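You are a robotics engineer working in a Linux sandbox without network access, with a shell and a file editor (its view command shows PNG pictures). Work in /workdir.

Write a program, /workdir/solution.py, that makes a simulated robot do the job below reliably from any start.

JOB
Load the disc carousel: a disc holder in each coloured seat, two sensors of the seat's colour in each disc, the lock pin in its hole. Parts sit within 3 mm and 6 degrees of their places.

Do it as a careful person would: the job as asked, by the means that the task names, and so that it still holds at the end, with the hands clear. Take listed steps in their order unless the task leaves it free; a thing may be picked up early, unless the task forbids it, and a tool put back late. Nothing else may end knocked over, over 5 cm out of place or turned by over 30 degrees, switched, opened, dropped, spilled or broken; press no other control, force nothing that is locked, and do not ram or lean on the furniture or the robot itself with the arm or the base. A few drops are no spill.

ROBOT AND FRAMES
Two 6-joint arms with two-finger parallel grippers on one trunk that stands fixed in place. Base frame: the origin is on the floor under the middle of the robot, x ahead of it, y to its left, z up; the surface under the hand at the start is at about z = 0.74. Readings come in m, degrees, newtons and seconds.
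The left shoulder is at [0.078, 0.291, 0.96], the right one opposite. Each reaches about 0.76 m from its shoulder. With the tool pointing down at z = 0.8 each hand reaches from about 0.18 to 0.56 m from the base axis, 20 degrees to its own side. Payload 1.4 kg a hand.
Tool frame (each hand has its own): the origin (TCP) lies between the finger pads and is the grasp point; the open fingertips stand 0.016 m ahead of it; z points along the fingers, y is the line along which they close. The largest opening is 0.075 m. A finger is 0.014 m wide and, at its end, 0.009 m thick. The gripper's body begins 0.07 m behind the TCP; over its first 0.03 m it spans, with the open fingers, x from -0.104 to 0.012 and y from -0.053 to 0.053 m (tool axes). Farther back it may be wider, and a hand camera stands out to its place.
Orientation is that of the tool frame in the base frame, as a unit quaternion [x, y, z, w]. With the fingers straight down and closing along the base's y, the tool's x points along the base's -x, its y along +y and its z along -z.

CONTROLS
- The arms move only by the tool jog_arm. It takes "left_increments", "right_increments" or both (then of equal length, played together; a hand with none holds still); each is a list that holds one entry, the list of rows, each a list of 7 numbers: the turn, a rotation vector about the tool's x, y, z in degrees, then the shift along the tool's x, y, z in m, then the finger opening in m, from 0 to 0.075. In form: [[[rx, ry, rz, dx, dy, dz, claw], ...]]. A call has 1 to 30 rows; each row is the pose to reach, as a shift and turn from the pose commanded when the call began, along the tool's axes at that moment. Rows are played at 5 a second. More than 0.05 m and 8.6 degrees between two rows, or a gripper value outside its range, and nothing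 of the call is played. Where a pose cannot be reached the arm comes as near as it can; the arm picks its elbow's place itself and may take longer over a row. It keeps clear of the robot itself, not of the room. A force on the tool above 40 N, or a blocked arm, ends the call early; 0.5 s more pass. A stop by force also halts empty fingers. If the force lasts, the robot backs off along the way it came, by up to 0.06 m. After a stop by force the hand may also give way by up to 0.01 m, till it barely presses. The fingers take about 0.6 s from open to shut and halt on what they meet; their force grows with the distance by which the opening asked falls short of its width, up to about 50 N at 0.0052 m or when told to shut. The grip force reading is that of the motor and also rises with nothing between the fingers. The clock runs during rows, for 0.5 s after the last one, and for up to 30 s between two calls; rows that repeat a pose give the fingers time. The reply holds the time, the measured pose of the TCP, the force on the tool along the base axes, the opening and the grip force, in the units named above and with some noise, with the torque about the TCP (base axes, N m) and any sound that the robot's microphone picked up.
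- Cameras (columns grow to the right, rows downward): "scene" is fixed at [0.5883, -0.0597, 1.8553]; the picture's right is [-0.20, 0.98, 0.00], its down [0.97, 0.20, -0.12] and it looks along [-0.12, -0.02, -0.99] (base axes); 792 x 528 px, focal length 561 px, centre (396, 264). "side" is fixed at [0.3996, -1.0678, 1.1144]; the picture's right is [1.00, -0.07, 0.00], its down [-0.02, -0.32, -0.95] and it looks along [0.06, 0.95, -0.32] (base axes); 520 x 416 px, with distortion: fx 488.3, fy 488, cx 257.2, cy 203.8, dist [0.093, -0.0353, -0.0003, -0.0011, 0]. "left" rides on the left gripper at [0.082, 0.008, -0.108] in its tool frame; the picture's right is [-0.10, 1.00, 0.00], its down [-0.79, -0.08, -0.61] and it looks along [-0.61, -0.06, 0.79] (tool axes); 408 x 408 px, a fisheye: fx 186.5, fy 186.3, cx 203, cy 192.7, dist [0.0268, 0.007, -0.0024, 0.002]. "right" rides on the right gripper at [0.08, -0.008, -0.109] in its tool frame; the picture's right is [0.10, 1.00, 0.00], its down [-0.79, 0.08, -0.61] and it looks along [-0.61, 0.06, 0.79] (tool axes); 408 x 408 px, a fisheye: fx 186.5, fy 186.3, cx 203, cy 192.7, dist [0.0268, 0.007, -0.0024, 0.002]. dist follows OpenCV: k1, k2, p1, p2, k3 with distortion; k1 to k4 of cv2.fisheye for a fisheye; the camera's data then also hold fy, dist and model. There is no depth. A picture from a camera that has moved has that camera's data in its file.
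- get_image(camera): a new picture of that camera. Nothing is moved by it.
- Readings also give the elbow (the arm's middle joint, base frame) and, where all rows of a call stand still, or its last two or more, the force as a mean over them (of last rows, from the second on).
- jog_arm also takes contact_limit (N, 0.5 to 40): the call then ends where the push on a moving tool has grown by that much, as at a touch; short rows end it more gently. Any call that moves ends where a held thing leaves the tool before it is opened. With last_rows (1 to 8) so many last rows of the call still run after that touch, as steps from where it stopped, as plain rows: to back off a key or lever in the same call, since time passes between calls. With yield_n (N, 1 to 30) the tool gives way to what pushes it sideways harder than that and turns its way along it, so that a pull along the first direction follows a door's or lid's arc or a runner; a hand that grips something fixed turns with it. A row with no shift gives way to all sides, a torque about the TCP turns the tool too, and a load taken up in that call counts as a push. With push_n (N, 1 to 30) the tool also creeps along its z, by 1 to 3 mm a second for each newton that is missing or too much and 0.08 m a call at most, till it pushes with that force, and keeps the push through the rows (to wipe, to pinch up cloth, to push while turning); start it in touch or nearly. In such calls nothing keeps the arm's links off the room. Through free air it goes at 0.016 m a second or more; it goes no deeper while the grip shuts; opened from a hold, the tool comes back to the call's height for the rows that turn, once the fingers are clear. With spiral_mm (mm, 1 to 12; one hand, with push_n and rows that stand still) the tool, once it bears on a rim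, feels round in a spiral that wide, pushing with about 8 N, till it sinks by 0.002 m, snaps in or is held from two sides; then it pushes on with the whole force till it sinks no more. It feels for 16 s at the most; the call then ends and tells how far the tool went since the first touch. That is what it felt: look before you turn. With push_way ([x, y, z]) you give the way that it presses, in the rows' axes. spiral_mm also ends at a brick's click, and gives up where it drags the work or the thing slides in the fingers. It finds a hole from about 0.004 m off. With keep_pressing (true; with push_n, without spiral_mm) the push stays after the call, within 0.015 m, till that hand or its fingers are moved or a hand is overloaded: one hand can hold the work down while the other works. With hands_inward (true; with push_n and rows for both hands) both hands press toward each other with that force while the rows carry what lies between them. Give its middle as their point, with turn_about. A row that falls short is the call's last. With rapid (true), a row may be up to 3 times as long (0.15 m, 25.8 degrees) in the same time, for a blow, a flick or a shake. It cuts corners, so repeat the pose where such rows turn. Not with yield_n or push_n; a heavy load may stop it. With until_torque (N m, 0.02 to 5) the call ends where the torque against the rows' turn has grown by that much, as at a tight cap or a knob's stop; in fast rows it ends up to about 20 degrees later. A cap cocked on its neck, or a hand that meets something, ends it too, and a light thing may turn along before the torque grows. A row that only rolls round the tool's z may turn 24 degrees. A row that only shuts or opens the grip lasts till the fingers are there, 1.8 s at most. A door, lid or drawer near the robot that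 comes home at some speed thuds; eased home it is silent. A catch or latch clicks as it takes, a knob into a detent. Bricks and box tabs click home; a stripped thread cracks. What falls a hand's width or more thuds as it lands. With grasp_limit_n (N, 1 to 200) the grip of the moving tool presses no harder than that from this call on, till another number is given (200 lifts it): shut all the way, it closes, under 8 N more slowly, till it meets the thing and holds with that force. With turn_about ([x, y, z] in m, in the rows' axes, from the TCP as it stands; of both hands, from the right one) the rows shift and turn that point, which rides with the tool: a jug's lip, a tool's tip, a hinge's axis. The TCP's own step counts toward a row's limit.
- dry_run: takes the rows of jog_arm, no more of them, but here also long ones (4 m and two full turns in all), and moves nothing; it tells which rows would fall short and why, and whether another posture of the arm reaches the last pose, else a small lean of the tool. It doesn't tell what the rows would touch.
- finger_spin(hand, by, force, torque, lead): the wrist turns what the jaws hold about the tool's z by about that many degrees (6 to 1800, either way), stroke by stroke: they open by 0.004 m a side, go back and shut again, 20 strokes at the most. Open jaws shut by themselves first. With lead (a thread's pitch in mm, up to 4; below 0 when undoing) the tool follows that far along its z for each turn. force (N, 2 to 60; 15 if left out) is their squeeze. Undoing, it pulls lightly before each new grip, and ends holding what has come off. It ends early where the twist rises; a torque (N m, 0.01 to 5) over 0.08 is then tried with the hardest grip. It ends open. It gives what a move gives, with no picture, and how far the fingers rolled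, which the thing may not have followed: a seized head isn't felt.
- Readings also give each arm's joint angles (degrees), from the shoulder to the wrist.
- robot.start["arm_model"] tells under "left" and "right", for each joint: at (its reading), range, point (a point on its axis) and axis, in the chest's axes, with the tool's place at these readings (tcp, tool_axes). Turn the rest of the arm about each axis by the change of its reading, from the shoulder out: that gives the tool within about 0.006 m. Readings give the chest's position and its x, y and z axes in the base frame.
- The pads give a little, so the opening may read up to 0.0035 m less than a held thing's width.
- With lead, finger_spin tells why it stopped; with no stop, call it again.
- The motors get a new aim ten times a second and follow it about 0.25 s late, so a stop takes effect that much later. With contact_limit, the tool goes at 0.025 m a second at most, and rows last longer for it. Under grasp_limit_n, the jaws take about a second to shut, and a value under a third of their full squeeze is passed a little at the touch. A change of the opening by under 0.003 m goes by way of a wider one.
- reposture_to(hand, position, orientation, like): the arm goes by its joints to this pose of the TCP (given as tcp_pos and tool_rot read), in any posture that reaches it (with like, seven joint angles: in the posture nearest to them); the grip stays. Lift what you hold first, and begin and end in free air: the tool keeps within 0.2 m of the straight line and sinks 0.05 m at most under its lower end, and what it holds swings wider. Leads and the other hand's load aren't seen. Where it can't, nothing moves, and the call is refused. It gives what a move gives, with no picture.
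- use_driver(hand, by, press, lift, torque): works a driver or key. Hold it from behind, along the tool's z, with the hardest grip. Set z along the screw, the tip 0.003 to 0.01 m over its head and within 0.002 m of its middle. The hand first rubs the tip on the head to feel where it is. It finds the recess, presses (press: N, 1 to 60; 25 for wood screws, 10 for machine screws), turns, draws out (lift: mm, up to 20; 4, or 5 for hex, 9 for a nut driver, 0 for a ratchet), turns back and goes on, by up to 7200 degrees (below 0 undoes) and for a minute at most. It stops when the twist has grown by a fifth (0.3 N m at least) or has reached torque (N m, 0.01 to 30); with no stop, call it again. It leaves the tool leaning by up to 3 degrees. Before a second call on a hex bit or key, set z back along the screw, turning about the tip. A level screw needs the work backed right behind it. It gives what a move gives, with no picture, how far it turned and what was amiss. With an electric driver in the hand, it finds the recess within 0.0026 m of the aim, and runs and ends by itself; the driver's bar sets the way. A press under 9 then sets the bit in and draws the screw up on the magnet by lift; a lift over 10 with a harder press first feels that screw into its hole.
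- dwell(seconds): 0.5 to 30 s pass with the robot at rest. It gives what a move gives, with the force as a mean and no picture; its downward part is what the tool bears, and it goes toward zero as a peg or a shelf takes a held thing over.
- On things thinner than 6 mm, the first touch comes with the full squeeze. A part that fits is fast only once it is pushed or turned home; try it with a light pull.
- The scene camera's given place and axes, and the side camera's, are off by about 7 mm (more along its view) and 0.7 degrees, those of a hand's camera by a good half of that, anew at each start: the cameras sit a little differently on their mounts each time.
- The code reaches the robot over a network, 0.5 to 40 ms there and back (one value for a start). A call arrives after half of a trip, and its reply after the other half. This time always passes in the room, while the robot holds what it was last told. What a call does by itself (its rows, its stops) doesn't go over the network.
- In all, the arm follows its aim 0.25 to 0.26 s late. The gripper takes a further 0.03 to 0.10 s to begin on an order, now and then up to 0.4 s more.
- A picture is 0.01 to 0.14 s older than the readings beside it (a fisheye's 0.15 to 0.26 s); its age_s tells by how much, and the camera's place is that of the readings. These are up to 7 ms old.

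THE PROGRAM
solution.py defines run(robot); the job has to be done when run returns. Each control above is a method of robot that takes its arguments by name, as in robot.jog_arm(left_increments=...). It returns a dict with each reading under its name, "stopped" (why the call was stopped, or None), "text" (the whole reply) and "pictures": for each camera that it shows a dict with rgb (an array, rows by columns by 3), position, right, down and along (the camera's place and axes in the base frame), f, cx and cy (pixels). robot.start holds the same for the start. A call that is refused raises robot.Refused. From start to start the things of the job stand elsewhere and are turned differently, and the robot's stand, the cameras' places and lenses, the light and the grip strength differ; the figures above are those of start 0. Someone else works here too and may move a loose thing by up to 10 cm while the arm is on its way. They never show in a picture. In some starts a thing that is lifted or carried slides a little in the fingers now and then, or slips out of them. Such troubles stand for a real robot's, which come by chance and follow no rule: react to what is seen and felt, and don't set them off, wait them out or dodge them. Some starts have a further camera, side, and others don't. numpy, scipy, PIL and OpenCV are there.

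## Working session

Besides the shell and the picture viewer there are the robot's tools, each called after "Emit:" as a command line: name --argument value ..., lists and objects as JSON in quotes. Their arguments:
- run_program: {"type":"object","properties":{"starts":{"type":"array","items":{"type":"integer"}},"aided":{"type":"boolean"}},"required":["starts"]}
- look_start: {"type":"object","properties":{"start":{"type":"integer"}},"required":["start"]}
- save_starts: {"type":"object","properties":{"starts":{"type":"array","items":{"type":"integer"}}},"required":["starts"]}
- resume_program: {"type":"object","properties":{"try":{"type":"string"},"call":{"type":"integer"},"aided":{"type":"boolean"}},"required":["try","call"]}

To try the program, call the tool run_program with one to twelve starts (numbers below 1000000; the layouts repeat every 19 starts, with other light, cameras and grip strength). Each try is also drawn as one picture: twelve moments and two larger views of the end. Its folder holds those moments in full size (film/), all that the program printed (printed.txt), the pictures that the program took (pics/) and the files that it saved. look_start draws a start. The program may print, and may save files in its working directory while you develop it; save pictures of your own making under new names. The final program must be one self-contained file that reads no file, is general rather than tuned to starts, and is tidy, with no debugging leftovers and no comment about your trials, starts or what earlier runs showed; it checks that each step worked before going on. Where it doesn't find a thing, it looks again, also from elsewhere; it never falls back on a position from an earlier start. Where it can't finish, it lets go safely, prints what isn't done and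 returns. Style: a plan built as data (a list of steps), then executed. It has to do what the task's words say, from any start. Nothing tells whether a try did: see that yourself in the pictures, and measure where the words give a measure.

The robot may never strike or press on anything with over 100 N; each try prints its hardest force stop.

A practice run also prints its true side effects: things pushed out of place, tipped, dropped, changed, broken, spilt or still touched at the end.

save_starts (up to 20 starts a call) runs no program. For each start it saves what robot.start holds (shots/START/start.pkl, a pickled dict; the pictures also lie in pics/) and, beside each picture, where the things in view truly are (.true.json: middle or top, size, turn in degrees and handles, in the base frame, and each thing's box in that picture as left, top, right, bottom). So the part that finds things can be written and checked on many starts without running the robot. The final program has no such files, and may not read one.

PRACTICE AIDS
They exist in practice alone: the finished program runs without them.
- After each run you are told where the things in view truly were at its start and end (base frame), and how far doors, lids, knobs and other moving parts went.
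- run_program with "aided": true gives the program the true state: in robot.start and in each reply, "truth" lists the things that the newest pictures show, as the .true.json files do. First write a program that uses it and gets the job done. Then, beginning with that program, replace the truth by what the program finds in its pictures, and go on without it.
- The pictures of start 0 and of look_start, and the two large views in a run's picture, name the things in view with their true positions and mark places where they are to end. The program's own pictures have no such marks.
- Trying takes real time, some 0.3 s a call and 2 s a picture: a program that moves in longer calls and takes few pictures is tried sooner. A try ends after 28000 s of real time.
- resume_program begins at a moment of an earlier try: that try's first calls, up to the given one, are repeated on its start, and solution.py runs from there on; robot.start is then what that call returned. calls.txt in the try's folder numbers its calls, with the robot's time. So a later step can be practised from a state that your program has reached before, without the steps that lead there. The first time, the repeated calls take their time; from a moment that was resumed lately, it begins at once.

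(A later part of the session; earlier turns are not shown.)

```bash
cd /workdir; cat src/p5_job.py; cat dev/wrap.py
```

```text
# ---------------------------------------------------------------- the job

# A step fits one part: at a frame on the carousel or on the part of an earlier step, so deep.
Step = namedtuple("Step", "name colour holder frame depth")
DISC_STEPS = [Step(f"disc holder in the {seat} seat", "black", None, frame, SEAT_DEPTH) for seat, frame in SEATS.items()]
SENSOR_STEPS = [Step(f"{seat} sensor in the {slot} slot", seat, f"disc holder in the {seat} seat", frame, SLOT_DEPTH)
                for seat in ("green", "blue", "purple", "red", "yellow") for slot, frame in SLOTS.items()]
PIN_STEP = Step("lock pin in its hole", "orange", None, LOCK, LOCK_DEPTH)
STEPS = [*DISC_STEPS, *SENSOR_STEPS, PIN_STEP]

# The plan: a method of Job and its arguments. A stage ends with an inspection of the carousel.
PLAN = [("survey",), ("make_room",), ("stage", DISC_STEPS), ("stage", DISC_STEPS + SENSOR_STEPS), ("stage", STEPS)]

# Places to look from: x, y towards the arm's own side, z; turn to that side, tilt; opening.
SURVEY = [((-0.10, 0.08, 0.21), 0, 0, 75), ((-0.09, -0.04, 0.17), 65, 5, 75), ((0.0, 0.0, 0.17), 0, 30, 45),
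          ((0.0, 0.10, 0.17), -70, 5, 15), ((0.10, 0.22, 0.17), -85, 15, 75), ((-0.08, 0.36, 0.21), 0, 0, 75)]
TABLE_AREA = np.array([(-0.26, -0.62), (0.32, 0.62)])
TOUR = box_points((-120, -480, 0), (140, 480, 0), (2, 5, 1))

# Leeways of a pose: aside, in height, in angle.
ROUGH, CLOSE, FINE = (1.5 * MM, 2.5 * MM, 1.2 * DEG), (MM, 1.5 * MM, 1.2 * DEG), (0.5 * MM, 1.5 * MM, 1.2 * DEG)
POISE, SHAKE = 3.5 * MM, 3 * MM
# At the most: tries at a hole, carries for a step, rounds of a stage, tours of the table.
TRIES, LEGS, ROUNDS, TOURS = 8, 12, 2, 2


def nominal(step):
    """The part of a step, at its place on the carousel."""
    holder = [nominal(other).frame for other in STEPS if other.name == step.holder]
    return Part(step.colour, holder[0] @ step.frame if holder else step.frame)


def resting_spread(view, part, aside, up, yaw):
    """The spread of a resting part, less what only its seeming size could tell."""
    sizes = np.array([aside, aside, up])
    blind = unit((part.head - view.frame[:3, 3]) / sizes)
    spread = np.diag([*sizes, 0, 0, 0 if part.kind is PIN_KIND and part.upright else yaw])
    spread[:3, :3] -= np.outer(sizes * blind, blind)
    return np.kron(np.eye(2), part.frame[:3, :3].T) @ spread


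def held_spread(held, eye):
    """The spread of a part between the fingers. Only a disc is large enough to show its distance."""
    spread = np.zeros((6, 6))
    if held.kind is DISC_KIND:
        spread = np.diag([2 * MM, 0.5 * MM, 2 * MM, 0.3 * DEG, 2 * DEG, 2 * DEG])
    else:
        spread[:3, 0] = 2 * MM * unit(np.cross(Y, held.head - eye))
    return np.kron(np.eye(2), held.frame[:3, :3].T) @ spread


def rise(view, disc):
    """How much higher than thought a disc on the carousel is, by its size in a close view."""
    _, fit = fit_part(view, view.hidden, disc.colour, disc.frame, [2 * MM] * 3 + [0, 0, DEG], (4, 3, 2, 1.5), True)
    return fit.steps[2]


def squared(frame, grasp):
    """A part's frame in the tool's once the fingers have shut on it: centred and square between them."""
    pad = pose(position=PAD)
    offset = steps_of(inverse(pad) @ frame @ grasp.frame @ pad)
    return pad @ nudge(offset * (1, 0, 1, 0, 1, 0)) @ inverse(grasp.frame @ pad)


class Search:
    """Where a held part has to seem to be when it truly is at its hole, after the tries that missed."""

    def __init__(self, doubt):
        draws = np.random.default_rng(0).standard_t(4, (3000, 4))
        self.places = 0.45 * MM * draws[:, :3] + draws[:, 3:] * doubt
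        self.odds = np.ones(len(draws))

    def chances(self, aims):
        """The chance that a try at each aim goes in, for each of the places."""
        apart = np.linalg.norm((self.places - aims[..., None, :])[..., :2], axis=-1)
        return 0.9 / (1 + (apart / (1.1 * MM)) ** 6)

    def aim(self):
        best = self.places[(self.chances(self.places[:600]) @ self.odds).argmax()]
        return np.average(self.places, 0, self.chances(best) * self.odds)

    def missed(self, aim):
        """A try came to rest on the rim at this place."""
        level = np.exp(-((aim[2] + 0.3 * MM - self.places[:, 2]) / MM) ** 2)
        self.odds = self.odds * (1 - self.chances(aim)) * (0.03 + level)


class Job:
    def __init__(self, robot):
        self.robot, self.loose, self.fitted = robot, [], {}
        self.tours, self.carries = TOURS, Counter()
        self.arms = [Arm(robot, side) for side in ("left", "right")]
        self.planner = self.scene_frame = None

    @property
    def parts(self):
        return self.loose + list(self.fitted.values())

    def others(self, part):
        return [other for other in self.parts if other is not part]

    def missing(self):
        return [colour for colour, sort in SORTS.items() if sum(part.colour == colour for part in self.parts) < sort.count]

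    def place_of(self, step):
        return self.fitted[step.holder].frame @ step.frame if step.holder else step.frame

    def park(self, but=None):
        for arm in self.arms:
            if arm is not but:
                arm.park()

    def attempt(self, action, *arguments):
        """Do something that may go wrong; tells whether it worked."""
        try:
            action(*arguments)
        except (Trouble, self.robot.Refused) as trouble:
            print(trouble)
            return False
        return True

    # ---- looking

    def scene_picture(self):
        self.park()
        return self.robot.get_image(camera="scene")["pictures"]["scene"]

    def scene_view(self):
        view = View(self.scene_picture(), self.scene_frame)
        view.hidden |= view.cover([solid for arm in self.arms for solid in arm.solids()])
        return view

    def look(self, arm):
        return arm.look(self.fitted.values())

    def looks_at(self, place):
        """Views of a place from above, from three sides."""
        arm = min(self.arms, key=lambda arm: np.linalg.norm((arm.shoulder - place)[:2]))
        aside = np.cross(unit((place - arm.shoulder) * (1, 1, 0)), Z)
        self.park(but=arm)
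        for side in (0, 1, -1):
            tool = arm.station(place * (1, 1, 0) + 0.07 * side * aside + CRUISE * Z, 45 * DEG * side)
            if self.planner.clearance(arm, tool[None], WIDEST, self.parts)[0] > 5 * MM:
                arm.travel(tool)
                yield self.look(arm)

    def survey(self):
        """Find the carousel, calibrate both arms on it, and find the parts."""
        view, carousel = next(filter(None, (locate_carousel(self.scene_picture()) for _ in range(3))), (None, None))
        if view is None:
            raise Trouble("the carousel isn't in sight")
        for arm in self.arms:
            arm.model.carousel = carousel
        self.scene_frame = view.frame
        scene = self.scene_view()
        self.planner = Planner(self.arms, find_backdrop(scene))
        self.take_stock(scene, (0, 0), 1.0)
        for arm in self.arms:
            views = []
            for (x, y, z), turned, tilt, opening in SURVEY:
                arm.opening = opening * MM
                arm.travel(arm.station(np.array([x, y * arm.outward, z]), turned * arm.outward * DEG, tilt * DEG))
                views.append(self.look(arm))
            arm.find_fingers(views)
            arm.park()
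            for view in views:
                self.take_stock(view, view.frame[:2, 3], 0.25)

    def carousel_cover(self, view):
        return view.cover([PLATE.prism(PLATE_BOTTOM, RING_TOP), *(part.solid for part in self.fitted.values())])

    def take_stock(self, view, centre, half):
        """Bring the standing parts up to date with what a view shows of a square of the table."""
        low, high = np.clip([np.subtract(centre, half), np.add(centre, half)], *TABLE_AREA)
        fallen = [part for part in self.loose if not (part.upright and part.on_table)]
        hidden = view.hidden | self.carousel_cover(view) | view.cover([part.solid for part in fallen])
        table = table_colour(view, hidden)
        self.loose = [part for part in self.loose
                      if np.abs(part.frame[:2, 3] - centre).max() > half or not vanished(view, hidden, table, part)]
        for new in sorted(find_parts(view, hidden, table, low, high), key=lambda part: -part.match):
            if new.match < 0.55:
                break
            old = min(filter(new.may_be, self.loose), key=new.distance, default=None)
            if old is None:
                self.loose.append(new)
            elif old not in fallen and old.view is not view and new.merit > 0.8 * old.merit:
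                old.frame = nearest_twin(new.kind, new.frame, old.frame)
                old.colour, old.error, old.match, old.view = new.colour, new.error, new.match, view

    def hunt(self, place, colours):
        """Look for parts of some colours round a place, however they lie and on whatever."""
        views = list(self.looks_at(place))
        low, high = np.clip([place[:2] - 0.18, place[:2] + 0.18], *TABLE_AREA)
        tables = [table_colour(view, view.hidden | self.carousel_cover(view)) for view in views]
        for colour in colours if len(views) > 1 else ():
            known = [part.solid for part in self.parts if colour == "black" or part.kind is not DISC_KIND]
            known += [solid for seat in SEATS if similar(colour, seat) for solid in ring_solids(seat)]
            sights = [(view, view.hidden | view.cover(known), table) for view, table in zip(views, tables)]
            obstacles = STATION + [part.obstacle for part in self.parts]
            found = [examine_stray(sights, colour, head, obstacles) for head in find_blobs(sights, colour, low, high)]
            if any(part.match > 0.55 for part in found):
                self.loose.append(max(found, key=lambda part: part.match))

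    def seek(self):
        """Look for missing parts with the scene camera, and then all over the table."""
        if self.missing():
            self.take_stock(self.scene_view(), (0, 0), 1.0)
        if self.missing() and self.tours:
            for place in sorted(TOUR, key=np.linalg.norm):
                self.attempt(self.hunt, place, self.missing())
                if not self.missing():
                    return
            self.tours -= 1

    def refit(self, view, part, spread, hidden, seated=False):
        """Fit a part's frame anew to a view."""
        frame, fit = fit_part(view, hidden, part.colour, part.frame, spread, (5, 3, 2, 1.5), seated)
        if fit.matched >= 8:
            part.frame = frame
        return fit

    def confirm(self, view, part, aside, yaw, extra=(), least=0):
        """Fit a resting part to a view, past whatever stands before it; tells whether the view agrees."""
        eye = view.frame[:3, 3]
        nearer = [other for other in self.others(part)
                  if np.linalg.norm(other.head - eye) < np.linalg.norm(part.head - eye) and other.head[2] > part.head[2] - 15 * MM]
        hidden = view.hidden | view.cover([other.solid for other in [*nearer, *extra]])
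        on_plate = part.head[2] > PLATE_TOP
        if not on_plate:
            hidden |= self.carousel_cover(view)
        up = aside / 1000 if on_plate else (0.7 if view.located else 1.5) * MM
        fit = self.refit(view, part, resting_spread(view, part, aside, up, yaw), hidden, on_plate)
        return fit.matched >= max(0.45 * fit.seen - 6, least)

    def sits(self, view, part, place):
        """Whether a view shows a part in its place on the carousel."""
        seen = self.confirm(view, part, 2 * MM, 3 * DEG, least=8)
        offset = steps_of(inverse(place) @ nearest_twin(part.kind, part.frame, place))
        return seen and np.linalg.norm(offset[:3]) < 2.8 * MM and (part.kind is PIN_KIND or abs(offset[5]) < 6 * DEG)

    def inspect(self):
        """Strike off the fitted parts that no view shows in their places any more."""
        doubted = {step.name: step for step in STEPS if step.name in self.fitted}
        for view in self.looks_at(np.zeros(3)):
            for step in list(doubted.values()):
                part = self.fitted[step.name]
                frame = part.frame
                if self.sits(view, part, self.place_of(step)):
                    del doubted[step.name]
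                part.frame = frame
            if not doubted:
                return
        for step in STEPS:
            if step.name in doubted or step.holder not in (None, *self.fitted):
                self.fitted.pop(step.name, None)
        raise Trouble("no longer in place: " + "; ".join(doubted))

    def sight(self, arm, holder=None):
        """Look, and fit the held part and the disc that it goes into; tells whether the part is as it was held."""
        view = self.look(arm)
        if arm.width < 4 * MM:
            raise Trouble("the part has slipped out of the fingers")
        part = Part(arm.held.colour, arm.tool @ arm.held.frame)
        hidden = view.hidden if part.kind is DISC_KIND else view.border
        fit = self.refit(view, part, held_spread(arm.held, arm.mount[:3, 3]), hidden)
        arm.held.frame = inverse(arm.tool) @ part.frame
        if holder and not self.confirm(view, holder, 0.4 * MM, DEG, [part]):
            raise Trouble("the disc holder isn't in its seat")
        return fit.share > (0.35 if part.kind is DISC_KIND else 0.15)

    # ---- handling

    def opening(self, arm, tool, width, others):
        """The opening that leaves as much room outside the fingers as inside."""
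        spares = np.array([7, 10, 13, 16]) * MM
        gaps = [self.planner.clearance(arm, tool[None], width + spare, others)[0] for spare in spares]
        return min(width + spares[np.minimum(spares / 2, gaps).argmax()], WIDEST)

    def take(self, leg):
        """Shut the fingers on a part. On a lying one they reach down to whatever it lies on."""
        def tool(height=0.0):
            return lifted(part.frame @ grasp.frame, height)

        def confirm(view):
            if not (part in self.loose and self.confirm(view, part, 2.5 * MM, 4 * DEG)):
                self.loose = [other for other in self.loose if other is not part]
                raise Trouble("the part isn't where it was")

        arm, part, grasp = leg.arm, leg.part, skewed(leg.grasp, leg.skew)
        planned = Part(part.colour, part.frame)
        arm.opening = self.opening(arm, tool(), grasp.width, self.others(part))
        arm.travel(arm.within_reach(tool(HOVER + 15 * MM), 20 * MM))
        view = self.look(arm)
        self.take_stock(view, part.frame[:2, 3], 0.14)
        confirm(view)
        change = steps_of(inverse(planned.frame) @ part.frame)
        if part.colour != planned.colour or np.linalg.norm(change[:3]) > 10 * MM or np.linalg.norm(change[3:]) > 25 * DEG:
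            raise Trouble("the part has been moved")
        above, sink = part.kind.height - part.kind.grip_height + 12 * MM, 0 if part.upright else 3.5 * MM
        arm.line(arm.within_reach(tool(above)))
        confirm(self.look(arm))
        arm.settle(arm.within_reach(tool(above)), ROUGH)
        arm.line(tool(-sink), 5 * MM)
        arm.settle(tool(-sink), CLOSE)
        confirm(self.look(arm))
        held = inverse(arm.tool) @ part.frame
        arm.grip(0)
        self.loose.remove(part)
        if not -5 * MM < arm.width - leg.grasp.width < 2.5 * MM:
            arm.grip(grasp.width + SPARE)
            raise Trouble("the fingers missed the part")
        arm.held = Part(part.colour, held if part.kind is DISC_KIND else squared(held, leg.grasp))

    def lift(self, arm):
        """Raise a held part, keeping it away from the carousel's overhanging plate."""
        corners = moved(arm.tool, arm.held.solid)
        lack = 10 * MM - PLATE.gap(corners).min()
        if lack > 0 and corners[:, 2].min() < PLATE_BOTTOM / 2:
            arm.line(pose(position=5 * MM * Z + lack * unit(corners.mean(0) * (1, 1, 0))) @ arm.tool, 4 * MM)
            arm.line(arm.within_reach(lifted(arm.tool, 20 * MM)), 7 * MM)
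        arm.line(arm.within_reach(lifted(arm.tool, HOVER)))

    def push(self, arm, height):
        """Press a held part down for as long as it sinks, and shake it where it stops short of its height zero."""
        shake = 0.0
        for _ in range(8):
            before = height()
            arm.press(np.clip(before + 4 * MM, 2 * MM, 9 * MM), shake)
            stuck = before - height() < 1.5 * MM
            if height() < MM or stuck and shake:
                return
            shake = SHAKE if stuck else 0.0

    def insert(self, arm, goal, depth, holder):
        """Bring a held part home in a place of some depth; the goal is in the holder's frame, if any."""
        def tool(height, aim=np.zeros(3)):
            return pose(position=aim + height * Z) @ (holder.frame @ goal if holder else goal) @ inverse(held.frame)

        def offset():
            return arm.miss(tool(0), held.frame[:3, 3])

        def sight():
            if not self.sight(arm, holder):
                raise Trouble("the part has turned in the fingers")

        held = arm.held
        arm.travel(arm.within_reach(tool(depth + 22 * MM), 10 * MM))
        sight()
        arm.line(tool(depth + 6 * MM), 5 * MM)
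        sight()
        ray = arm.tool[:3, :3] @ unit(held.head - arm.mount[:3, 3])
        search = Search(ray * (0.5 if held.kind is DISC_KIND else 1.5) * MM)
        for _ in range(TRIES):
            foot, aim = held.frame[:3, 3], search.aim()
            arm.settle(tool(depth, aim), FINE if depth > SEAT_DEPTH else CLOSE, foot, POISE)
            arm.dip((offset() - aim)[2] - depth + 3.5 * MM, foot)
            touched = offset() - depth * Z
            self.push(arm, lambda: offset()[2])
            self.sight(arm, holder)
            height = offset()[2]
            if height < min(depth - 3.5 * MM, 4.5 * MM) + max(aim[2], 0):
                return
            if height > depth - 5 * MM:
                search.missed(np.r_[touched[:2], height - depth])
            arm.line(lifted(arm.tool, max(depth + aim[2] - height, 0) + POISE), 4 * MM)
        raise Trouble("the part doesn't go in")

    def release(self, arm, width, place):
        """Let go of a part that rests in a place, and draw back."""
        part = Part(arm.held.colour, levelled(arm.tool @ arm.held.frame, place))
        arm.grip(self.opening(arm, arm.tool, width, self.parts))
        arm.held = None
        arm.line(arm.within_reach(lifted(arm.tool, HOVER)), 7 * MM)
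        return part

    def set_down(self, leg, place):
        """Set a held part on the table. One that lies there is left to be looked for anew."""
        def tool(height):
            return lifted(place, height) @ inverse(arm.held.frame)

        arm = leg.arm
        arm.travel(arm.within_reach(tool(25 * MM), 10 * MM))
        self.sight(arm)
        arm.line(tool(8 * MM), 5 * MM)
        self.sight(arm)
        arm.settle(tool(5 * MM), ROUGH, arm.held.frame[:3, 3])
        arm.line(tool(-3.5 * MM), 4 * MM)
        self.sight(arm)
        part = self.release(arm, leg.grasp.width, place)
        if part.upright and self.confirm(self.look(arm), part, 2 * MM, 3 * DEG):
            self.loose.append(part)

    def carry(self, leg, step):
        """Carry a part one leg on."""
        arm = leg.arm
        self.park(but=arm)
        self.take(leg)
        self.lift(arm)
        if not leg.last:
            return self.set_down(leg, leg.goal)
        holder = self.fitted.get(step.holder)
        self.insert(arm, inverse(holder.frame) @ leg.goal if holder else leg.goal, step.depth, holder)
        part = self.release(arm, leg.grasp.width, leg.goal)
        view = self.look(arm)
        if not self.sits(view, part, self.place_of(step)) or part.kind is DISC_KIND and rise(view, part) > 1.7 * MM:
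            raise Trouble("the part doesn't sit in its place")
        self.fitted[step.name] = part

    def transfer(self, leg, step=None):
        """Carry a part. If that goes wrong, empty the hand safely and find out where the part is."""
        arm, count, grasped = leg.arm, len(self.parts), leg.part.frame @ leg.grasp.frame
        if not self.attempt(self.carry, leg, step):
            leg.part.failures += ((arm, grasped),)
        for _ in range(3):
            if arm.held and arm.width > 4 * MM:
                self.attempt(self.set_down, leg, self.planner.parking(leg, self.parts))
        arm.held = None
        if len(self.parts) < count:
            self.attempt(self.hunt, arm.tool[:3, 3], [leg.part.colour])
        self.attempt(self.seek)

    # ---- the plan's actions

    def make_room(self):
        """Move parts away that the loaded carousel would shut in."""
        self.attempt(self.seek)
        loaded = [nominal(step) for step in DISC_STEPS + SENSOR_STEPS]
        for part in [part for part in self.loose if part.kind is not DISC_KIND]:
            now, then = [self.planner.takes(part, self.others(part) + more)[0].min() for more in ([], loaded)]
            if then > now + 3 and part in self.loose:
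                goal = next(nominal(step).frame for step in STEPS if step.colour == part.colour)
                legs = [leg for leg in self.planner.legs(part, goal, self.parts, -99, loaded) if not leg.last]
                if legs:
                    self.transfer(min(legs, key=lambda leg: leg.cost))

    def fit(self, step):
        """Fit one part, in as many legs as it takes; a part that fell on something goes first."""
        while step.name not in self.fitted and step.holder in (None, *self.fitted) and self.carries[step.name] < LEGS:
            self.carries[step.name] += 1
            legs = [leg for part in self.loose if part.colour == step.colour
                    for leg in self.planner.legs(part, self.place_of(step), self.parts, DETOUR * self.carries[step.name])]
            if not legs:
                return
            self.transfer(min(legs, key=lambda leg: (leg.part.on_table, leg.cost)), step)

    def stage(self, steps):
        """Go through some steps until an inspection finds them all done."""
        for _ in range(ROUNDS):
            for step in steps:
                self.fit(step)
            if self.attempt(self.inspect) and all(step.name in self.fitted for step in steps):
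                return
            self.attempt(self.seek)


def run(robot):
    job = Job(robot)
    for action, *arguments in PLAN:
        if not job.attempt(getattr(job, action), *arguments):
            break
    for arm in job.arms:
        job.attempt(arm.park)
    undone = [step.name for step in STEPS if step.name not in job.fitted]
    print("Not done: " + "; ".join(undone) if undone else "The carousel is loaded and locked.")


# ---- dev wrap
import pickle, time, traceback, sys
np.set_printoptions(precision=4,suppress=True,linewidth=200)
LOG=[];NOTES=[];TXT=[];JOB=[]
def say(*a): TXT.append(f"{len(LOG)-1:4d} "+' '.join(str(x) for x in a))
def mm(v): return '['+' '.join(f'{x*1000:.1f}' for x in v)+']'
def six(e): return mm(e[:3])+'['+' '.join(f'{x/DEG:.1f}' for x in e[3:])+']'
class Logged:
    def __init__(s,robot): s.r=robot;s.start=robot.start;s.Refused=robot.Refused
    def __getattr__(s,name):
        def call(**kw):
            t=time.time();r=getattr(s.r,name)(**kw);LOG.append((name,kw,r,time.time()-t))
            odd={k:v for k,v in r.items() if v and not k.startswith(('left_','right_','chest','left joints','right joints')) and k not in('text','time_s','truth','pictures')}
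            if odd: say('TEXT',odd)
            return r
        return call
def hook(cls,name):
    def deco(f):
        old=getattr(cls,name)
        setattr(cls,name,lambda s,*a,**k:f(old,s,*a,**k))
    return deco
@hook(Arm,'send')
def _(old,s,commands,**kw):
    q0,c0=s.joints,s.command
    try: return old(s,commands,**kw)
    finally: NOTES.append(('send',len(LOG),s.side,dict(q0=q0,c0=c0,cmds=np.array(commands),q=s.joints,slack=s.slack,tool=s.tool,opening=s.opening,width=s.width)))
@hook(Arm,'look')
def _(old,s,*a,**kw):
    before=s.trim@s.model.camera(s.joints,s.slack);t0=s.tool
    v=old(s,*a,**kw);v.index=len(LOG)
    NOTES.append(('look',len(LOG),s.side,dict(frame=v.frame,located=v.located,fit=tuple(v.fit),q=s.joints,slack=s.slack,width=s.width,mount=s.mount,state=s.model.state,before=before,hidden=np.packbits(v.hidden))))
    say('  look',s.side[0],v.located,v.fit.matched,round(v.fit.share,2),'tip moved',mm(moved(s.tool,PAD[None])[0]-moved(t0,PAD[None])[0]),'q',(s.joints/DEG).round(0).astype(int).tolist())
    return v
@hook(Arm,'settle')
def _(old,s,goal,leeway,point=PAD,over=0.0,**kw):
    def m():
        a,b=s.slopes(goal,point);return a-a[2]*(b[1]/b[1,2]-np.eye(6)[2]) if over else a
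    n=len(LOG);m0=m();r=old(s,goal,leeway,point,over,**kw)
    NOTES.append(('settle',len(LOG),s.side,dict(goal=goal,over=over,n=len(LOG)-n,ok=r,miss=m(),point=point)))
    say('  settle',r,len(LOG)-n,mm(m0[:3]),'->',six(m()));return r
@hook(Arm,'inch')
def _(old,s,steps,**kw):
    q=s.joints;r=old(s,steps,**kw);NOTES.append(('inch',len(LOG),s.side,dict(q0=q,q=s.joints,steps=steps,short=r,breakaway=s.breakaway,dip=bool(kw))));return r
@hook(Arm,'dip')
def _(old,s,drop,point=PAD):
    t=s.tool;old(s,drop,point);say('  dip',mm([drop]),'moved',mm(s.miss(t,point)),'F',LOG[-1][2][s.side+'_contact_force'])
@hook(Search,'missed')
def _(old,s,aim):
    old(s,aim);say('  MISSED',mm(aim),'next',mm(s.aim()))
@hook(Job,'sight')
def _(old,s,arm,holder=None):
    try: return old(s,arm,holder)
    finally: NOTES.append(('sight',len(LOG),arm.side,dict(colour=arm.held.colour,held=arm.held.frame,tool=arm.tool,holder=holder.frame if holder else None)))
@hook(Arm,'press')
def _(old,s,drop,shake=0.0):
    t=s.tool;p=s.held.frame[:3,3];old(s,drop,shake);say('  press',mm([drop,shake]),'moved',mm(s.miss(t,p)),'F',LOG[-1][2][s.side+'_contact_force'])
@hook(Arm,'line')
def _(old,s,goal,*a,**kw):
    r=old(s,goal,*a,**kw);say('  line z',mm(goal[2:3,3]),'miss',mm(s.miss(goal)),'F',r[s.side+'_contact_force']);return r
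@hook(Arm,'grip')
def _(old,s,*a,**kw):
    r=old(s,*a,**kw);say('  grip',mm([s.opening,s.width]),r[s.side+'_gripper_force']);return r
@hook(Job,'refit')
def _(old,s,view,part,*a,**kw):
    f0=part.frame;r=old(s,view,part,*a,**kw)
    NOTES.append(('refit',getattr(view,'index',0),part.colour,dict(before=f0,frame=part.frame,fit=tuple(r))))
    say('    refit',part.colour,f'{r.matched}/{r.seen}',six(steps_of(inverse(f0)@part.frame)),'at',mm(part.frame[:3,3]),round(yaw_of(part.frame)/DEG,1));return r
def pd(p): return f"{p.colour[:3]}{'' if p.upright else '_'}{mm(p.head)}{round(yaw_of(p.frame@inverse(resting(p.kind,p.upright)))/DEG)}/{p.match:.2f}"
@hook(Job,'take')
def _(old,s,leg):
    part,grasp=leg.part,leg.grasp;NOTES.append(('take',len(LOG),leg.arm.side,dict(colour=part.colour,frame=part.frame,grasp=grasp.frame,width=grasp.width,skew=leg.skew.turn,last=leg.last,carousel=leg.arm.model.carousel,parts=[(p.colour,p.frame) for p in s.loose],fitted={k:(p.colour,p.frame) for k,p in s.fitted.items()})))
    say(' TAKE',leg.arm.side,pd(part),'tilt',round(np.arcsin(-(part.frame@grasp.frame)[2,0])/DEG),'w',mm([grasp.width]),'pad',mm(moved(grasp.frame,PAD[None])[0]),'skew',(steps_of(leg.skew.turn)[4:]/DEG).round(),'cost',round(leg.cost,1),'last',leg.last);old(s,leg)
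    say('  held off',six(steps_of(grasp.frame@leg.arm.held.frame)))
@hook(Job,'insert')
def _(old,s,arm,goal,depth,holder):
    NOTES.append(('put',len(LOG),arm.side,dict(goal=holder.frame@goal if holder else goal,depth=depth,held=arm.held.frame)));say(' PUT',mm((holder.frame@goal if holder else goal)[:3,3]));return old(s,arm,goal,depth,holder)
@hook(Job,'set_down')
def _(old,s,leg,place):
    NOTES.append(('put',len(LOG),leg.arm.side,dict(goal=place,depth=0,held=leg.arm.held.frame)));say(' DOWN',pd(Part(leg.part.colour,place)),'tilt',round(np.arcsin(-(place@leg.grasp.frame)[2,0])/DEG));return old(s,leg,place)
@hook(Job,'sits')
def _(old,s,view,p,place):
    ok=old(s,view,p,place);NOTES.append(('sits',len(LOG),'',dict(frame=p.frame,place=place,ok=ok,colour=p.colour)))
    say('  sits' if ok else '  NOT SITS',p.colour,'off',six(steps_of(inverse(place)@nearest_twin(p.kind,p.frame,place))));return ok
@hook(Job,'attempt')
def _(old,s,action,*a):
    def act(*a):
        try: action(*a)
        except (Trouble,s.robot.Refused) as t: say('TROUBLE',t);raise
    return old(s,act,*a)
@hook(Job,'hunt')
def _(old,s,place,colours):
    n=len(s.loose);i=len(LOG);old(s,place,colours);say(' HUNT',mm(place),colours,'found',[pd(p) for p in s.loose[n:]])
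    NOTES.append(('hunt',len(LOG),'',dict(first=i,place=place,colours=colours,parts=[(p.colour,p.frame) for p in s.loose[:n]],fitted={k:(p.colour,p.frame) for k,p in s.fitted.items()},found=[(p.colour,p.frame) for p in s.loose[n:]])))
@hook(Job,'fit')
def _(old,s,step):
    if step.name in s.fitted: return
    JOB[:]=[s];say('STEP',step.name,'loose',[(p.colour[:3],round(float(p.match),2)) for p in s.loose] if step is STEPS[0] else len(s.loose));old(s,step)
    if step.name not in s.fitted: say('GAVE UP',[pd(p) for p in s.loose])
_run=run
def run(robot):
    LOG.append(('start',{},robot.start,0));t=time.time()
    try: _run(Logged(robot))
    except Exception: print(traceback.format_exc(limit=-4))
    finally:
        for l in LOG[1:]:
            for p in l[2].get('pictures',{}).values(): p['rgb']=cv2.imencode('.png',p['rgb'])[1]
        pickle.dump((LOG,NOTES),open('log.pkl','wb'));open('log.txt','w').write('\n'.join(TXT)+'\n')
        print('real',round(time.time()-t),'in calls',round(sum(l[3] for l in LOG)),'calls',len(LOG))
```

```bash
cd /workdir; cat src/p3_arm.py; cat /tmp/x.py; cat dev/replay.py
```

```text
# ---------------------------------------------------------------- arms

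# With its elbow nearly straight an arm doesn't follow its commands.
LEAST_BEND = 22 * DEG


class Chain:
    """One arm's six joints in the base frame, as its motors read them."""

    JOINTS = [0, 1, 3, 4, 5, 6]
    UPRIGHT = np.array([0, 0, 90, 90, 90, 0]) * DEG

    def __init__(self, start, side):
        model = start["arm_model"][side]
        chest = pose(np.array(start["chest axes"]).T, start["chest position"])
        self.limits = np.radians(model["range"])[self.JOINTS]
        self.first = self.zero = np.radians(model["at"])[self.JOINTS]
        self.points = moved(chest, np.array(model["point"])[self.JOINTS])
        self.axes = unit(np.array(model["axis"])[self.JOINTS]) @ chest[:3, :3].T
        self.tool = chest @ pose(Rotation.from_matrix(np.array(model["tool_axes"]).T).as_matrix(), model["tcp"])
        self.tool, self.points, self.axes = self.links(self.UPRIGHT)
        self.zero = self.UPRIGHT
        self.signs = np.sign(self.axes[range(6), [2, 1, 1, 1, 0, 2]])

    def links(self, joints):
        """The tool's frame, and each joint's point and axis."""
        frame, points, axes = pose(position=0 * joints[..., :3]), [], []
        for k, (point, axis) in enumerate(zip(self.points, self.axes)):
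            points.append(frame[..., :3, :3] @ point + frame[..., :3, 3])
            axes.append(frame[..., :3, :3] @ axis)
            rotation = turn(axis, joints[..., k] - self.zero[k])
            frame = frame @ pose(rotation, point - rotation @ point)
        return frame @ self.tool, np.stack(points, -2), np.stack(axes, -2)

    def forward(self, joints):
        return self.links(joints)[0]

    def solve(self, tool):
        """The joints for tool frames."""
        def planar(vector):
            return vector[..., 0] - 1j * vector[..., 2]

        points = self.points
        rotation = tool[..., :3, :3] @ self.tool[:3, :3].T
        wrist_at_zero = np.r_[points[5, :2], points[4, 2]]
        wrist = tool[..., :3, 3] - rotation @ (self.tool[:3, 3] - wrist_at_zero) - points[0]
        swing = np.arctan2(wrist[..., 1], wrist[..., 0])
        rest = turn(Z, -swing) @ rotation
        pitch = np.arctan2(rest[..., 0, 2], rest[..., 2, 2])
        lean = -np.arcsin(np.clip(rest[..., 1, 2], -1, 1))
        roll = np.arctan2(rest[..., 1, 0], rest[..., 1, 1])
        span = (np.hypot(wrist[..., 0], wrist[..., 1]) - 1j * wrist[..., 2] - planar(points[1] - points[0])
                - planar(wrist_at_zero - points[3]) * np.exp(1j * pitch))
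        upper, fore = planar(points[2] - points[1]), planar(points[3] - points[2])
        bend = np.arccos(np.clip((abs(span) ** 2 - abs(upper) ** 2 - abs(fore) ** 2) / (2 * abs(upper * fore)), -1, 1))
        elbow = bend - np.angle(fore / upper)
        shoulder = np.angle(span / (upper + fore * np.exp(1j * elbow)))
        return self.UPRIGHT + self.signs * np.stack([swing, shoulder, elbow, pitch - shoulder - elbow, lean, roll], -1)

    def weight(self, joints):
        """The torque of the arm's own weight on each joint, roughly."""
        tool, points, axes = self.links(joints)
        centres = [(points[..., k, :] + points[..., k + 1, :]) / 2 for k in (1, 2, 3)]
        centres += [points[..., 5, :], tool[..., :3, :3] @ (-0.044, 0, -0.09) + tool[..., :3, 3]]
        torques = np.zeros(joints.shape)
        for link, (centre, mass) in enumerate(zip(centres, (1.2, 1.0, 0.45, 0.4, 0.6)), 1):
            levers = np.cross(centre[..., None, :] - points, -9.81 * mass * Z)
            torques += (axes * levers).sum(-1) * (np.arange(6) <= link)
        return torques


class Calibration:
    """Where an arm's camera truly is for given readings, learnt from views of the seats."""

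    # Six numbers each: base, joint offsets, sag per N m, play by weight, play by motion, camera.
    MEAN = np.array([[0, 0, 0, 0, 0, 0], [0, 0, 0, 0, 0, 0], [0, 0.05, 0.07, 0.4, 0.65, 0],
                     [0, 0, 0, 0.15, 0.05, 0], [0.14, 0.07, 0.03, 0.03, 0.08, 0.04], [0, 0, 0, 0, 0, 0]]) * DEG
    SPREAD = np.array([[25 * MM, 25 * MM, 8 * MM, 0.3 * DEG, 0.3 * DEG, 2.5 * DEG],
                       np.array([0, 2, 2, 2, 2, 2]) * DEG, np.array([0, 0.05, 0.08, 0.25, 0.4, 0]) * DEG,
                       np.array([0, 0, 0, 0.15, 0.1, 0]) * DEG, np.full(6, 0.05 * DEG),
                       [5 * MM, 5 * MM, 5 * MM, 0.8 * DEG, 0.8 * DEG, 0.8 * DEG]])
    SCATTER = np.array([0.35 * MM] * 3 + [0.07 * DEG] * 3)

    def __init__(self, chain, mount, carousel):
        self.chain, self.mount, self.carousel = chain, mount, carousel
        self.state, self.covariance, self.views = np.zeros(36), np.eye(36), []

    def terms(self, state):
        return np.moveaxis(self.MEAN + self.SPREAD * state.reshape(state.shape[:-1] + (6, 6)), -2, 0)

    @property
    def play(self):
        return np.maximum(self.terms(self.state)[4], 0.01 * DEG)

    def ends(self, terms):
        """The base frame in the carousel's, and the camera's frame in the tool's."""
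        shoulder = pose(position=self.chain.points[0])
        return inverse(self.carousel) @ shoulder @ nudge(terms[0]) @ inverse(shoulder), self.mount @ nudge(terms[5])

    def droop(self, joints, terms):
        weight = self.chain.weight(joints)
        return terms[1] + terms[2] * weight + terms[3] * np.tanh(weight / 0.1)

    def camera(self, joints, slack, state=None):
        terms = self.terms(self.state if state is None else state)
        base, eye = self.ends(terms)
        return base @ self.chain.forward(joints + self.droop(joints, terms) - terms[4] * slack) @ eye

    def joints(self, cameras):
        """The readings for camera frames, and how far they stay from a limit or a straight elbow."""
        terms = self.terms(self.state)
        base, eye = self.ends(terms)
        true = self.chain.solve(inverse(base) @ cameras @ inverse(eye))
        joints = true - self.droop(true - terms[1], terms)
        room = np.minimum(joints - self.chain.limits[:, 0], self.chain.limits[:, 1] - joints).min(-1)
        return joints, np.minimum(room, (np.minimum(true[..., 2], joints[..., 2]) - LEAST_BEND) / 2)

    def misses(self, joints, slack, cameras):
        """How far the model is from camera frames, and the slopes of that."""
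        states = self.state + np.vstack([np.zeros(36), 1e-4 * np.eye(36)])
        misses = steps_of(inverse(cameras) @ self.camera(joints, slack, states[:, None]))
        return misses[0], np.moveaxis(misses[1:] - misses[0], 0, -1) / 1e-4

    def spread(self, joints, slack):
        """The square root of the camera frame's covariance."""
        slopes = self.misses(joints[None], slack[None], self.camera(joints, slack)[None])[1][0]
        return np.linalg.cholesky(slopes @ self.covariance @ slopes.T + np.diag((1.5 * self.SCATTER) ** 2))

    def learn(self, joints, slack, camera, information):
        noise = np.linalg.inv(information + np.eye(6)) + np.diag(self.SCATTER ** 2)
        self.views.append((joints, slack, camera, np.linalg.inv(np.linalg.cholesky(noise))))
        joints, slack, cameras, whiten = map(np.array, zip(*self.views))
        for _ in range(3):
            misses, slopes = self.misses(joints, slack, cameras)
            misses, slopes = (whiten @ misses[..., None])[..., 0], whiten @ slopes
            trust = np.ones(len(misses))
            if len(misses) > 6:
                trust = (1 + (misses ** 2).sum(1) / 25) ** -0.5
            misses, slopes = (misses * trust[:, None]).ravel(), (slopes * trust[:, None, None]).reshape(-1, 36)
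            self.covariance = np.linalg.inv(slopes.T @ slopes + np.eye(36))
            self.state = self.state - self.covariance @ (slopes.T @ misses + self.state)


CRUISE, SWING = 0.165, 0.5


class Arm:
    """One arm with its gripper and camera. Its tool frames are true ones, in the carousel's frame."""

    # A moving joint trails its command by FRICTION, give or take JUMP. On turning back,
    # that changes by STICK for each degree.
    FRICTION = np.array([0.25, 0.8, 0.22, 0.36, 0.5, 0.44]) * DEG
    JUMP = np.array([0.03, 0.17, 0.15, 0.17, 0.22, 0.12]) * DEG
    STICK = np.array([1.2, 8.0, 3.0, 4.0, 5.0, 5.0])
    # A joint at rest starts to move at about this lead, and a small step errs by STEP_ERROR.
    BREAKAWAY = np.array([0.39, 1.1, 0.52, 0.52, 0.6, 0.5]) * DEG
    STEP_ERROR = np.array([0.06, 0.14, 0.16, 0.12, 0.09, 0.09]) * DEG
    SUBSETS = np.indices((2,) * 6).reshape(6, -1).T

    def __init__(self, robot, side):
        self.robot, self.side = robot, side
        self.outward = 1 if side == "left" else -1
        self.chain = Chain(robot.start, side)
        self.joints = self.command = self.chain.first
        self.slack, self.breakaway = np.zeros(6), np.array([self.BREAKAWAY] * 2)
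        self.opening, self.width = WIDEST, robot.start[side + "_width"]
        self.mount = inverse(self.chain.forward(self.joints)) @ camera_pose(robot.start["pictures"][side])
        self.model = Calibration(self.chain, self.mount, standing(0, 0, TABLE_HEIGHT))
        self.trim, self.parked, self.held = np.eye(4), False, None

    @property
    def tool(self):
        return self.trim @ self.model.camera(self.joints, self.slack) @ inverse(self.mount)

    @property
    def shoulder(self):
        return moved(inverse(self.model.carousel), self.chain.points[:1])[0]

    def reach(self, tools):
        """The joints for tool frames, and their margins."""
        return self.model.joints(inverse(self.trim) @ tools @ self.mount)

    def solids(self):
        """The whole arm, generously, as convex solids."""
        tool, points, _ = self.chain.links(self.joints)
        cube = box_points((-65,) * 3, (65,) * 3, (2, 2, 2))
        links = [np.vstack([points[a] + cube, points[b] + cube]) for a, b in ((0, 2), (2, 3), (3, 5))]
        hand = moved(tool, box_points((-130, -80, -150), (130, 80, 40), (2, 2, 2)))
        return [moved(inverse(self.model.carousel), solid) for solid in links + [hand]]

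    def note(self, joints):
        self.slack = np.clip(self.slack + (joints - self.joints) / self.model.play, -1, 1)
        self.joints = joints

    def read(self, reply):
        """Take the joints from a reply: its angles, refined by its finer reading of the tool."""
        joints = np.radians(reply[self.side + "_joint angles"])[Chain.JOINTS]
        told = pose(Rotation.from_quat(reply[self.side + "_tool_rot"]).as_matrix(), reply[self.side + "_tcp_pos"])
        misses = steps_of(inverse(told) @ self.chain.forward(joints + np.vstack([np.zeros(6), 1e-6 * np.eye(6)])))
        misses = misses / np.array([0.06 * MM] * 3 + [0.05 * DEG] * 3)
        slopes = (misses[1:] - misses[0]) / 1e-6
        self.note(joints - np.linalg.solve(slopes @ slopes.T + np.eye(6) / (0.04 * DEG) ** 2, slopes @ misses[0]))
        self.width = reply[self.side + "_width"]

    def send(self, commands):
        """Play joint commands, a row each, with more rows between those that lie far apart."""
        rows, commands = [], np.clip(commands, *(self.chain.limits + (DEG / 2, -DEG / 2)).T)
        commands[:, 2] = np.maximum(commands[:, 2], LEAST_BEND - 2 * DEG)
        for start, end in zip([self.command, *commands], commands):
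            for count in range(1, 200):
                frames = self.chain.forward(np.linspace(start, end, count + 1))
                steps = steps_of(inverse(frames[:-1]) @ frames[1:])
                if max(np.linalg.norm(steps[:, :3], axis=1).max() / 0.045,
                       np.linalg.norm(steps[:, 3:], axis=1).max() / (8.2 * DEG)) < 1:
                    break
            rows.extend(np.linspace(start, end, count + 1)[1:])
        for first in range(0, len(rows), 30):
            batch = np.array(rows[first:first + 30])
            steps = steps_of(inverse(self.chain.forward(self.command)) @ self.chain.forward(batch))
            table = np.c_[steps[:, 3:] / DEG, steps[:, :3], np.full(len(batch), self.opening)]
            reply = self.robot.jog_arm(**{self.side + "_increments": [table.tolist()]})
            self.command = batch[-1]
            self.read(reply)
            short = "".join(str(reply[name]) for name in reply if name.startswith(self.side + " hand out of reach"))
            if reply["stopped"] or str(len(batch)) in re.findall(r"\d+", short.split("(")[0]):
                self.command = self.joints
                self.rest()
                raise Trouble(f"the {self.side} arm was stopped: {reply['stopped'] or short}")
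        return reply

    def rest(self):
        """Make the arm's aim the place where it is; rows only ever tell it changes of its aim."""
        tool = self.chain.forward(self.joints)
        try:
            reply = self.robot.reposture_to(hand=self.side, position=tool[:3, 3].tolist(),
                                            orientation=Rotation.from_matrix(tool[:3, :3]).as_quat().tolist(),
                                            like=np.insert(self.joints / DEG, 2, 0).tolist())
        except self.robot.Refused:
            return
        self.command = self.joints
        self.read(reply)
        if reply["stopped"]:
            self.command = self.joints

    def follow(self, path):
        """Move along joint waypoints, leading each joint by its play and its friction."""
        play, most = self.model.play, self.FRICTION + 2 * self.JUMP
        joints, slack, lag, commands = self.joints, self.slack, np.clip(self.command - self.joints, -most, most), []
        for goal in path:
            travel = goal - (joints - play * slack)
            moving = np.abs(travel) > self.JUMP / 2
            slack = np.where(moving, np.sign(travel), slack)
            step = np.where(moving, goal + play * slack - joints, 0)
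            limit = np.maximum(self.FRICTION, np.sign(step) * lag - np.abs(step) / 2)
            lag = np.where(moving, np.clip(lag + self.STICK * step, -limit, limit), lag)
            joints = joints + step
            commands.append(joints + lag)
        return self.send(commands + commands[-1:])

    def line(self, goal, step=10 * MM):
        """Move the tool straight to a frame, by about one step a row."""
        start = self.tool
        change = steps_of(inverse(start) @ goal)
        count = max(1, round(np.linalg.norm(change[:3]) / step))
        path, margins = self.reach(start @ nudge(np.arange(1, count + 1)[:, None] / count * change))
        if margins.min() < -DEG:
            raise Trouble(f"the {self.side} arm can't reach")
        return self.follow(path)

    def within_reach(self, tool, pull=0.0, margin=2 * DEG):
        """The frame itself or, tilted or drawn towards the shoulder, the nearest that can be reached."""
        outward = unit((tool[:3, 3] - self.shoulder) * (1, 1, 0))
        tilts, pulls = [grid.ravel() for grid in np.meshgrid(np.arange(-24, 31) * DEG, np.linspace(0, pull, 21))]
        frames = pose(turn(np.cross(outward, Z), tilts) @ tool[:3, :3], tool[:3, 3] - pulls[:, None] * outward)
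        lack = np.maximum(margin - self.reach(frames)[1], 0)
        return frames[np.argmin(np.abs(tilts) + 5 * pulls + 20 * lack)]

    def travel(self, goal):
        """Rise, swing over everything and come down to a frame."""
        def upright(frame):
            rise = max(CRUISE - frame[2, 3], 0)
            heights = np.linspace(0, rise, 1 + int(np.ceil(rise / (25 * MM))))[1:]
            return [frame] + [self.within_reach(lifted(frame, height), height / 3, 4 * DEG) for height in heights]

        up, down = self.reach(np.array(upright(self.tool)))[0], self.reach(np.array(upright(goal)))[0]
        count = int(np.abs(down[-1] - up[-1]).max() / (20 * DEG)) + 2
        over = []
        for joints in np.linspace(up[-1], down[-1], count + 1)[1:-1]:
            frame = self.model.camera(joints, np.zeros(6)) @ inverse(self.mount)
            frame = lifted(frame, max(CRUISE - frame[2, 3], 0))
            offset = (frame[:3, 3] - self.shoulder) * (1, 1, 0)
            frame[:3, 3] -= unit(offset) * max(np.linalg.norm(offset) - SWING, 0)
            over.append(self.reach(self.within_reach(frame, 0.05, 4 * DEG))[0])
        self.parked = False
        self.follow([*up[1:], up[-1], *over, down[-1], *down[::-1]])
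        self.rest()

    def station(self, position, turned=0.0, tilt=0.0):
        """A frame to look or wait from, near a position, turned from the shoulder's bearing."""
        offset = (position - self.shoulder)[:2]
        bearing, distance = np.arctan2(offset[1], offset[0]), np.linalg.norm(offset)
        place = self.shoulder[:2] + offset * np.clip(distance, 0.28, 0.58) / distance
        return self.within_reach(pose(pointing(bearing + turned, tilt), (*place, position[2])), 0.15, 4 * DEG)

    def park(self):
        if not self.parked:
            aside = self.model.carousel[:3, :3].T @ (0.12, 0.26 * self.outward, 0)
            self.travel(self.station(self.shoulder * (1, 1, 0) + aside + 0.23 * Z))
            self.parked = True

    def miss(self, goal, point=PAD):
        """How far a point of the tool is from where it is at a frame."""
        return (moved(self.tool, point[None]) - moved(goal, point[None]))[0]

    def inch(self, steps, rows=1):
        """Turn joints by small steps: a short lead breaks their friction, then all are left at ease."""
        start, way = self.joints, np.sign(steps)
        end = start + steps + self.model.play * (way - self.slack) * np.abs(way)
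        lead = way * self.breakaway[(way > 0).astype(int), range(6)]
        self.send([*(np.linspace(start, end, rows + 1)[1:] + lead), end + lead, end])
        return (end - self.joints) * way

    def slopes(self, goal, point):
        """How far a point of the tool and its axes are from a goal, and how each joint changes that."""
        probes = self.joints - self.model.play * self.slack + np.vstack([np.zeros(6), 1e-5 * np.eye(6)])
        tools = self.trim @ self.model.camera(probes, 0) @ inverse(self.mount)
        misses = np.c_[moved(tools, point[None])[:, 0] - moved(goal, point[None]),
                       steps_of(tools @ inverse(goal))[:, 3:]]
        return misses[0], (misses[1:] - misses[0]) / 1e-5

    def dip(self, drop, point=PAD):
        """Lower a point of the tool by the shoulder alone: its arc is exact, as the other joints stick."""
        self.inch(np.eye(6)[1] * -drop / self.slopes(self.tool, point)[1][1, 2], rows=2)

    def settle(self, goal, leeway, point=PAD, over=0.0, rounds=8):
        """Bring a point of the tool to its goal, within a leeway aside, in height and in angle.

        With over, it stays that high over the goal, at the place from which a dip leads there.
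        Every joint that moves adds its own error, so as few are moved as will do.
        """
        leeway = np.repeat(leeway, (2, 1, 3))
        for _ in range(rounds):
            miss, slopes = self.slopes(goal, point)
            if over:
                arc = slopes[1] / slopes[1, 2] - np.eye(6)[2]
                miss, slopes = miss - miss[2] * arc - over * np.eye(6)[2], slopes - slopes[:, 2:3] * arc
            miss, slopes = miss / leeway, slopes / leeway
            if max(np.linalg.norm(miss[:2]), abs(miss[2]), np.linalg.norm(miss[3:])) < 1:
                return True
            steps = -miss @ np.linalg.pinv(self.SUBSETS[1:, :, None] * slopes)
            steps /= np.maximum(np.abs(steps).max(1, keepdims=True) / (1.5 * DEG), 1)
            errors = (self.STEP_ERROR ** 2 * self.SUBSETS[1:] + (steps / 6) ** 2) @ (slopes ** 2).sum(1)
            step = (steps * self.SUBSETS[1:])[(((miss + steps @ slopes) ** 2).sum(1) + errors).argmin()]
            shortfalls = self.inch(step)
            learnt = self.breakaway + np.array([step < 0, step > 0]) * shortfalls / 4
            self.breakaway = np.clip(learnt, 0.4 * self.BREAKAWAY, 2 * self.BREAKAWAY)
        return False

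    def press(self, drop, shake=0.0):
        """Press straight down; shaking to and fro lets a part slip off a ledge."""
        sways = turn(Z, np.arange(9) * 160 * DEG) @ (shake * X) if shake else np.zeros((0, 3))
        offsets = np.vstack([-drop / 2 * Z, np.repeat(sways, 2, 0) - drop * Z, -drop * Z])
        self.follow(self.reach(pose(position=offsets) @ self.tool)[0])

    def grip(self, opening):
        self.opening = float(np.clip(opening, 0, WIDEST))
        return self.send([self.command])

    def look(self, fitted):
        """Take a picture, and fit the camera's frame to the seats that show in it."""
        self.send([self.joints] * 2)
        picture = self.robot.get_image(camera=self.side)["pictures"][self.side]
        view = View(picture, self.model.camera(self.joints, self.slack))
        spread = self.model.spread(self.joints, self.slack)
        tool = view.frame @ inverse(self.mount)
        view.hidden = view.border | cv2.dilate(view.cover(hand_solids(tool, self.width)), np.ones((3, 3)))
        hidden = view.hidden | view.cover([part.solid for part in fitted])
        if self.held:
            hidden |= view.cover([moved(tool, self.held.solid)])
        guess, reaches = view.frame, (4, 3, 2, 1.5)
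        if len(self.model.views) < 4:
            view.frame = guess = inverse(find_seats(view, (0, 0), (0.2, 0.2), [0.0])) @ guess
            reaches = (10, 8, 6) + reaches
        sight = (view, hidden, lambda steps: inverse(guess @ nudge(steps)), seat_edges)
        fit = fit_edges([sight], spread, reaches)
        view.located = fit.matched > 25 and fit.share > 0.55
        if view.located:
            view.frame = guess @ nudge(fit.steps)
            self.model.learn(self.joints, self.slack, view.frame, fit.information)
        else:
            view.frame = self.model.camera(self.joints, self.slack)
        self.trim = view.frame @ inverse(self.model.camera(self.joints, self.slack))
        view.width, view.fit = self.width, fit
        return view

    def find_fingers(self, views):
        """Fit the camera's place on the hand to the fingers' outline."""
        sights = [(view, view.border, lambda steps: inverse(self.model.mount @ nudge(steps)),
                   lambda eye, view=view: finger_edges(view.width)) for view in views]
        fit = fit_edges(sights, np.array([5 * MM] * 3 + [0.3 * DEG] * 3), (14, 10, 7, 5, 3, 2, 1.5))
        if fit.share < 0.5:
            raise Trouble(f"the {self.side} camera doesn't show the fingers")
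        self.mount = self.model.mount @ nudge(fit.steps)
        return fit


import sys;sys.path.insert(0,'/workdir/dev')
from replay import *
from t2 import desc
job,LOG,NOTES,V=state('017_9',630)
job.fitted={s.name:nominal(s) for s in STEPS if s.colour in('black','green','blue')}
def pd(p): return f"{p.colour[:3]}{'' if p.upright else '_'}{(p.head*1000).round(1)}{round(yaw_of(p.frame@inverse(resting(p.kind,p.upright)))/DEG)}/{p.match:.2f}"
for idx,place in (((473,484,506),(0.07,0,0)),((515,519,528),(-0.12,-0.13,0))):
    for i in idx: V[i].located=True
    job.looks_at=lambda place:[V[i] for i in idx]
    t=time.time();job.hunt(np.array(place),['purple']);print([pd(p) for p in job.loose],time.time()-t)
for p in job.loose:
    t=time.time()
    for l in job.planner.legs(p,nominal(STEPS[9]).frame,job.parts): print(pd(p),desc(l,job.planner,job.parts),Part('purple',l.goal).upright,[round(np.arcsin(-(F@l.grasp.frame)[2,0])/DEG) for F in (p.frame,l.goal)])
    print(time.time()-t)
from a1 import *
import types
def state(run,idx):
    LOG,NOTES,V=loadrun(run);C=[d for k,i,s,d in NOTES if k=='take'][0]['carousel']
    robot=types.SimpleNamespace(start=LOG[0][2]);job=Job(robot)
    for a in job.arms:
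        a.model.carousel=C;v=V[max(i for i in V if i<=idx and V[i].side==a.side)]
        a.model.state=v.note['state'];a.mount=v.note['mount'];a.joints=v.note['q']
    pics=[dict(l[2]['pictures']['scene']) for l in LOG[1:] if l[0]=='get_image' and l[1]['camera']=='scene']
    for p in pics: p['rgb']=cv2.imdecode(p['rgb'],1)
    view,_=locate_carousel(pics[0]);job.scene_frame=view.frame;job.planner=Planner(job.arms,find_backdrop(view))
    return job,LOG,NOTES,V
```

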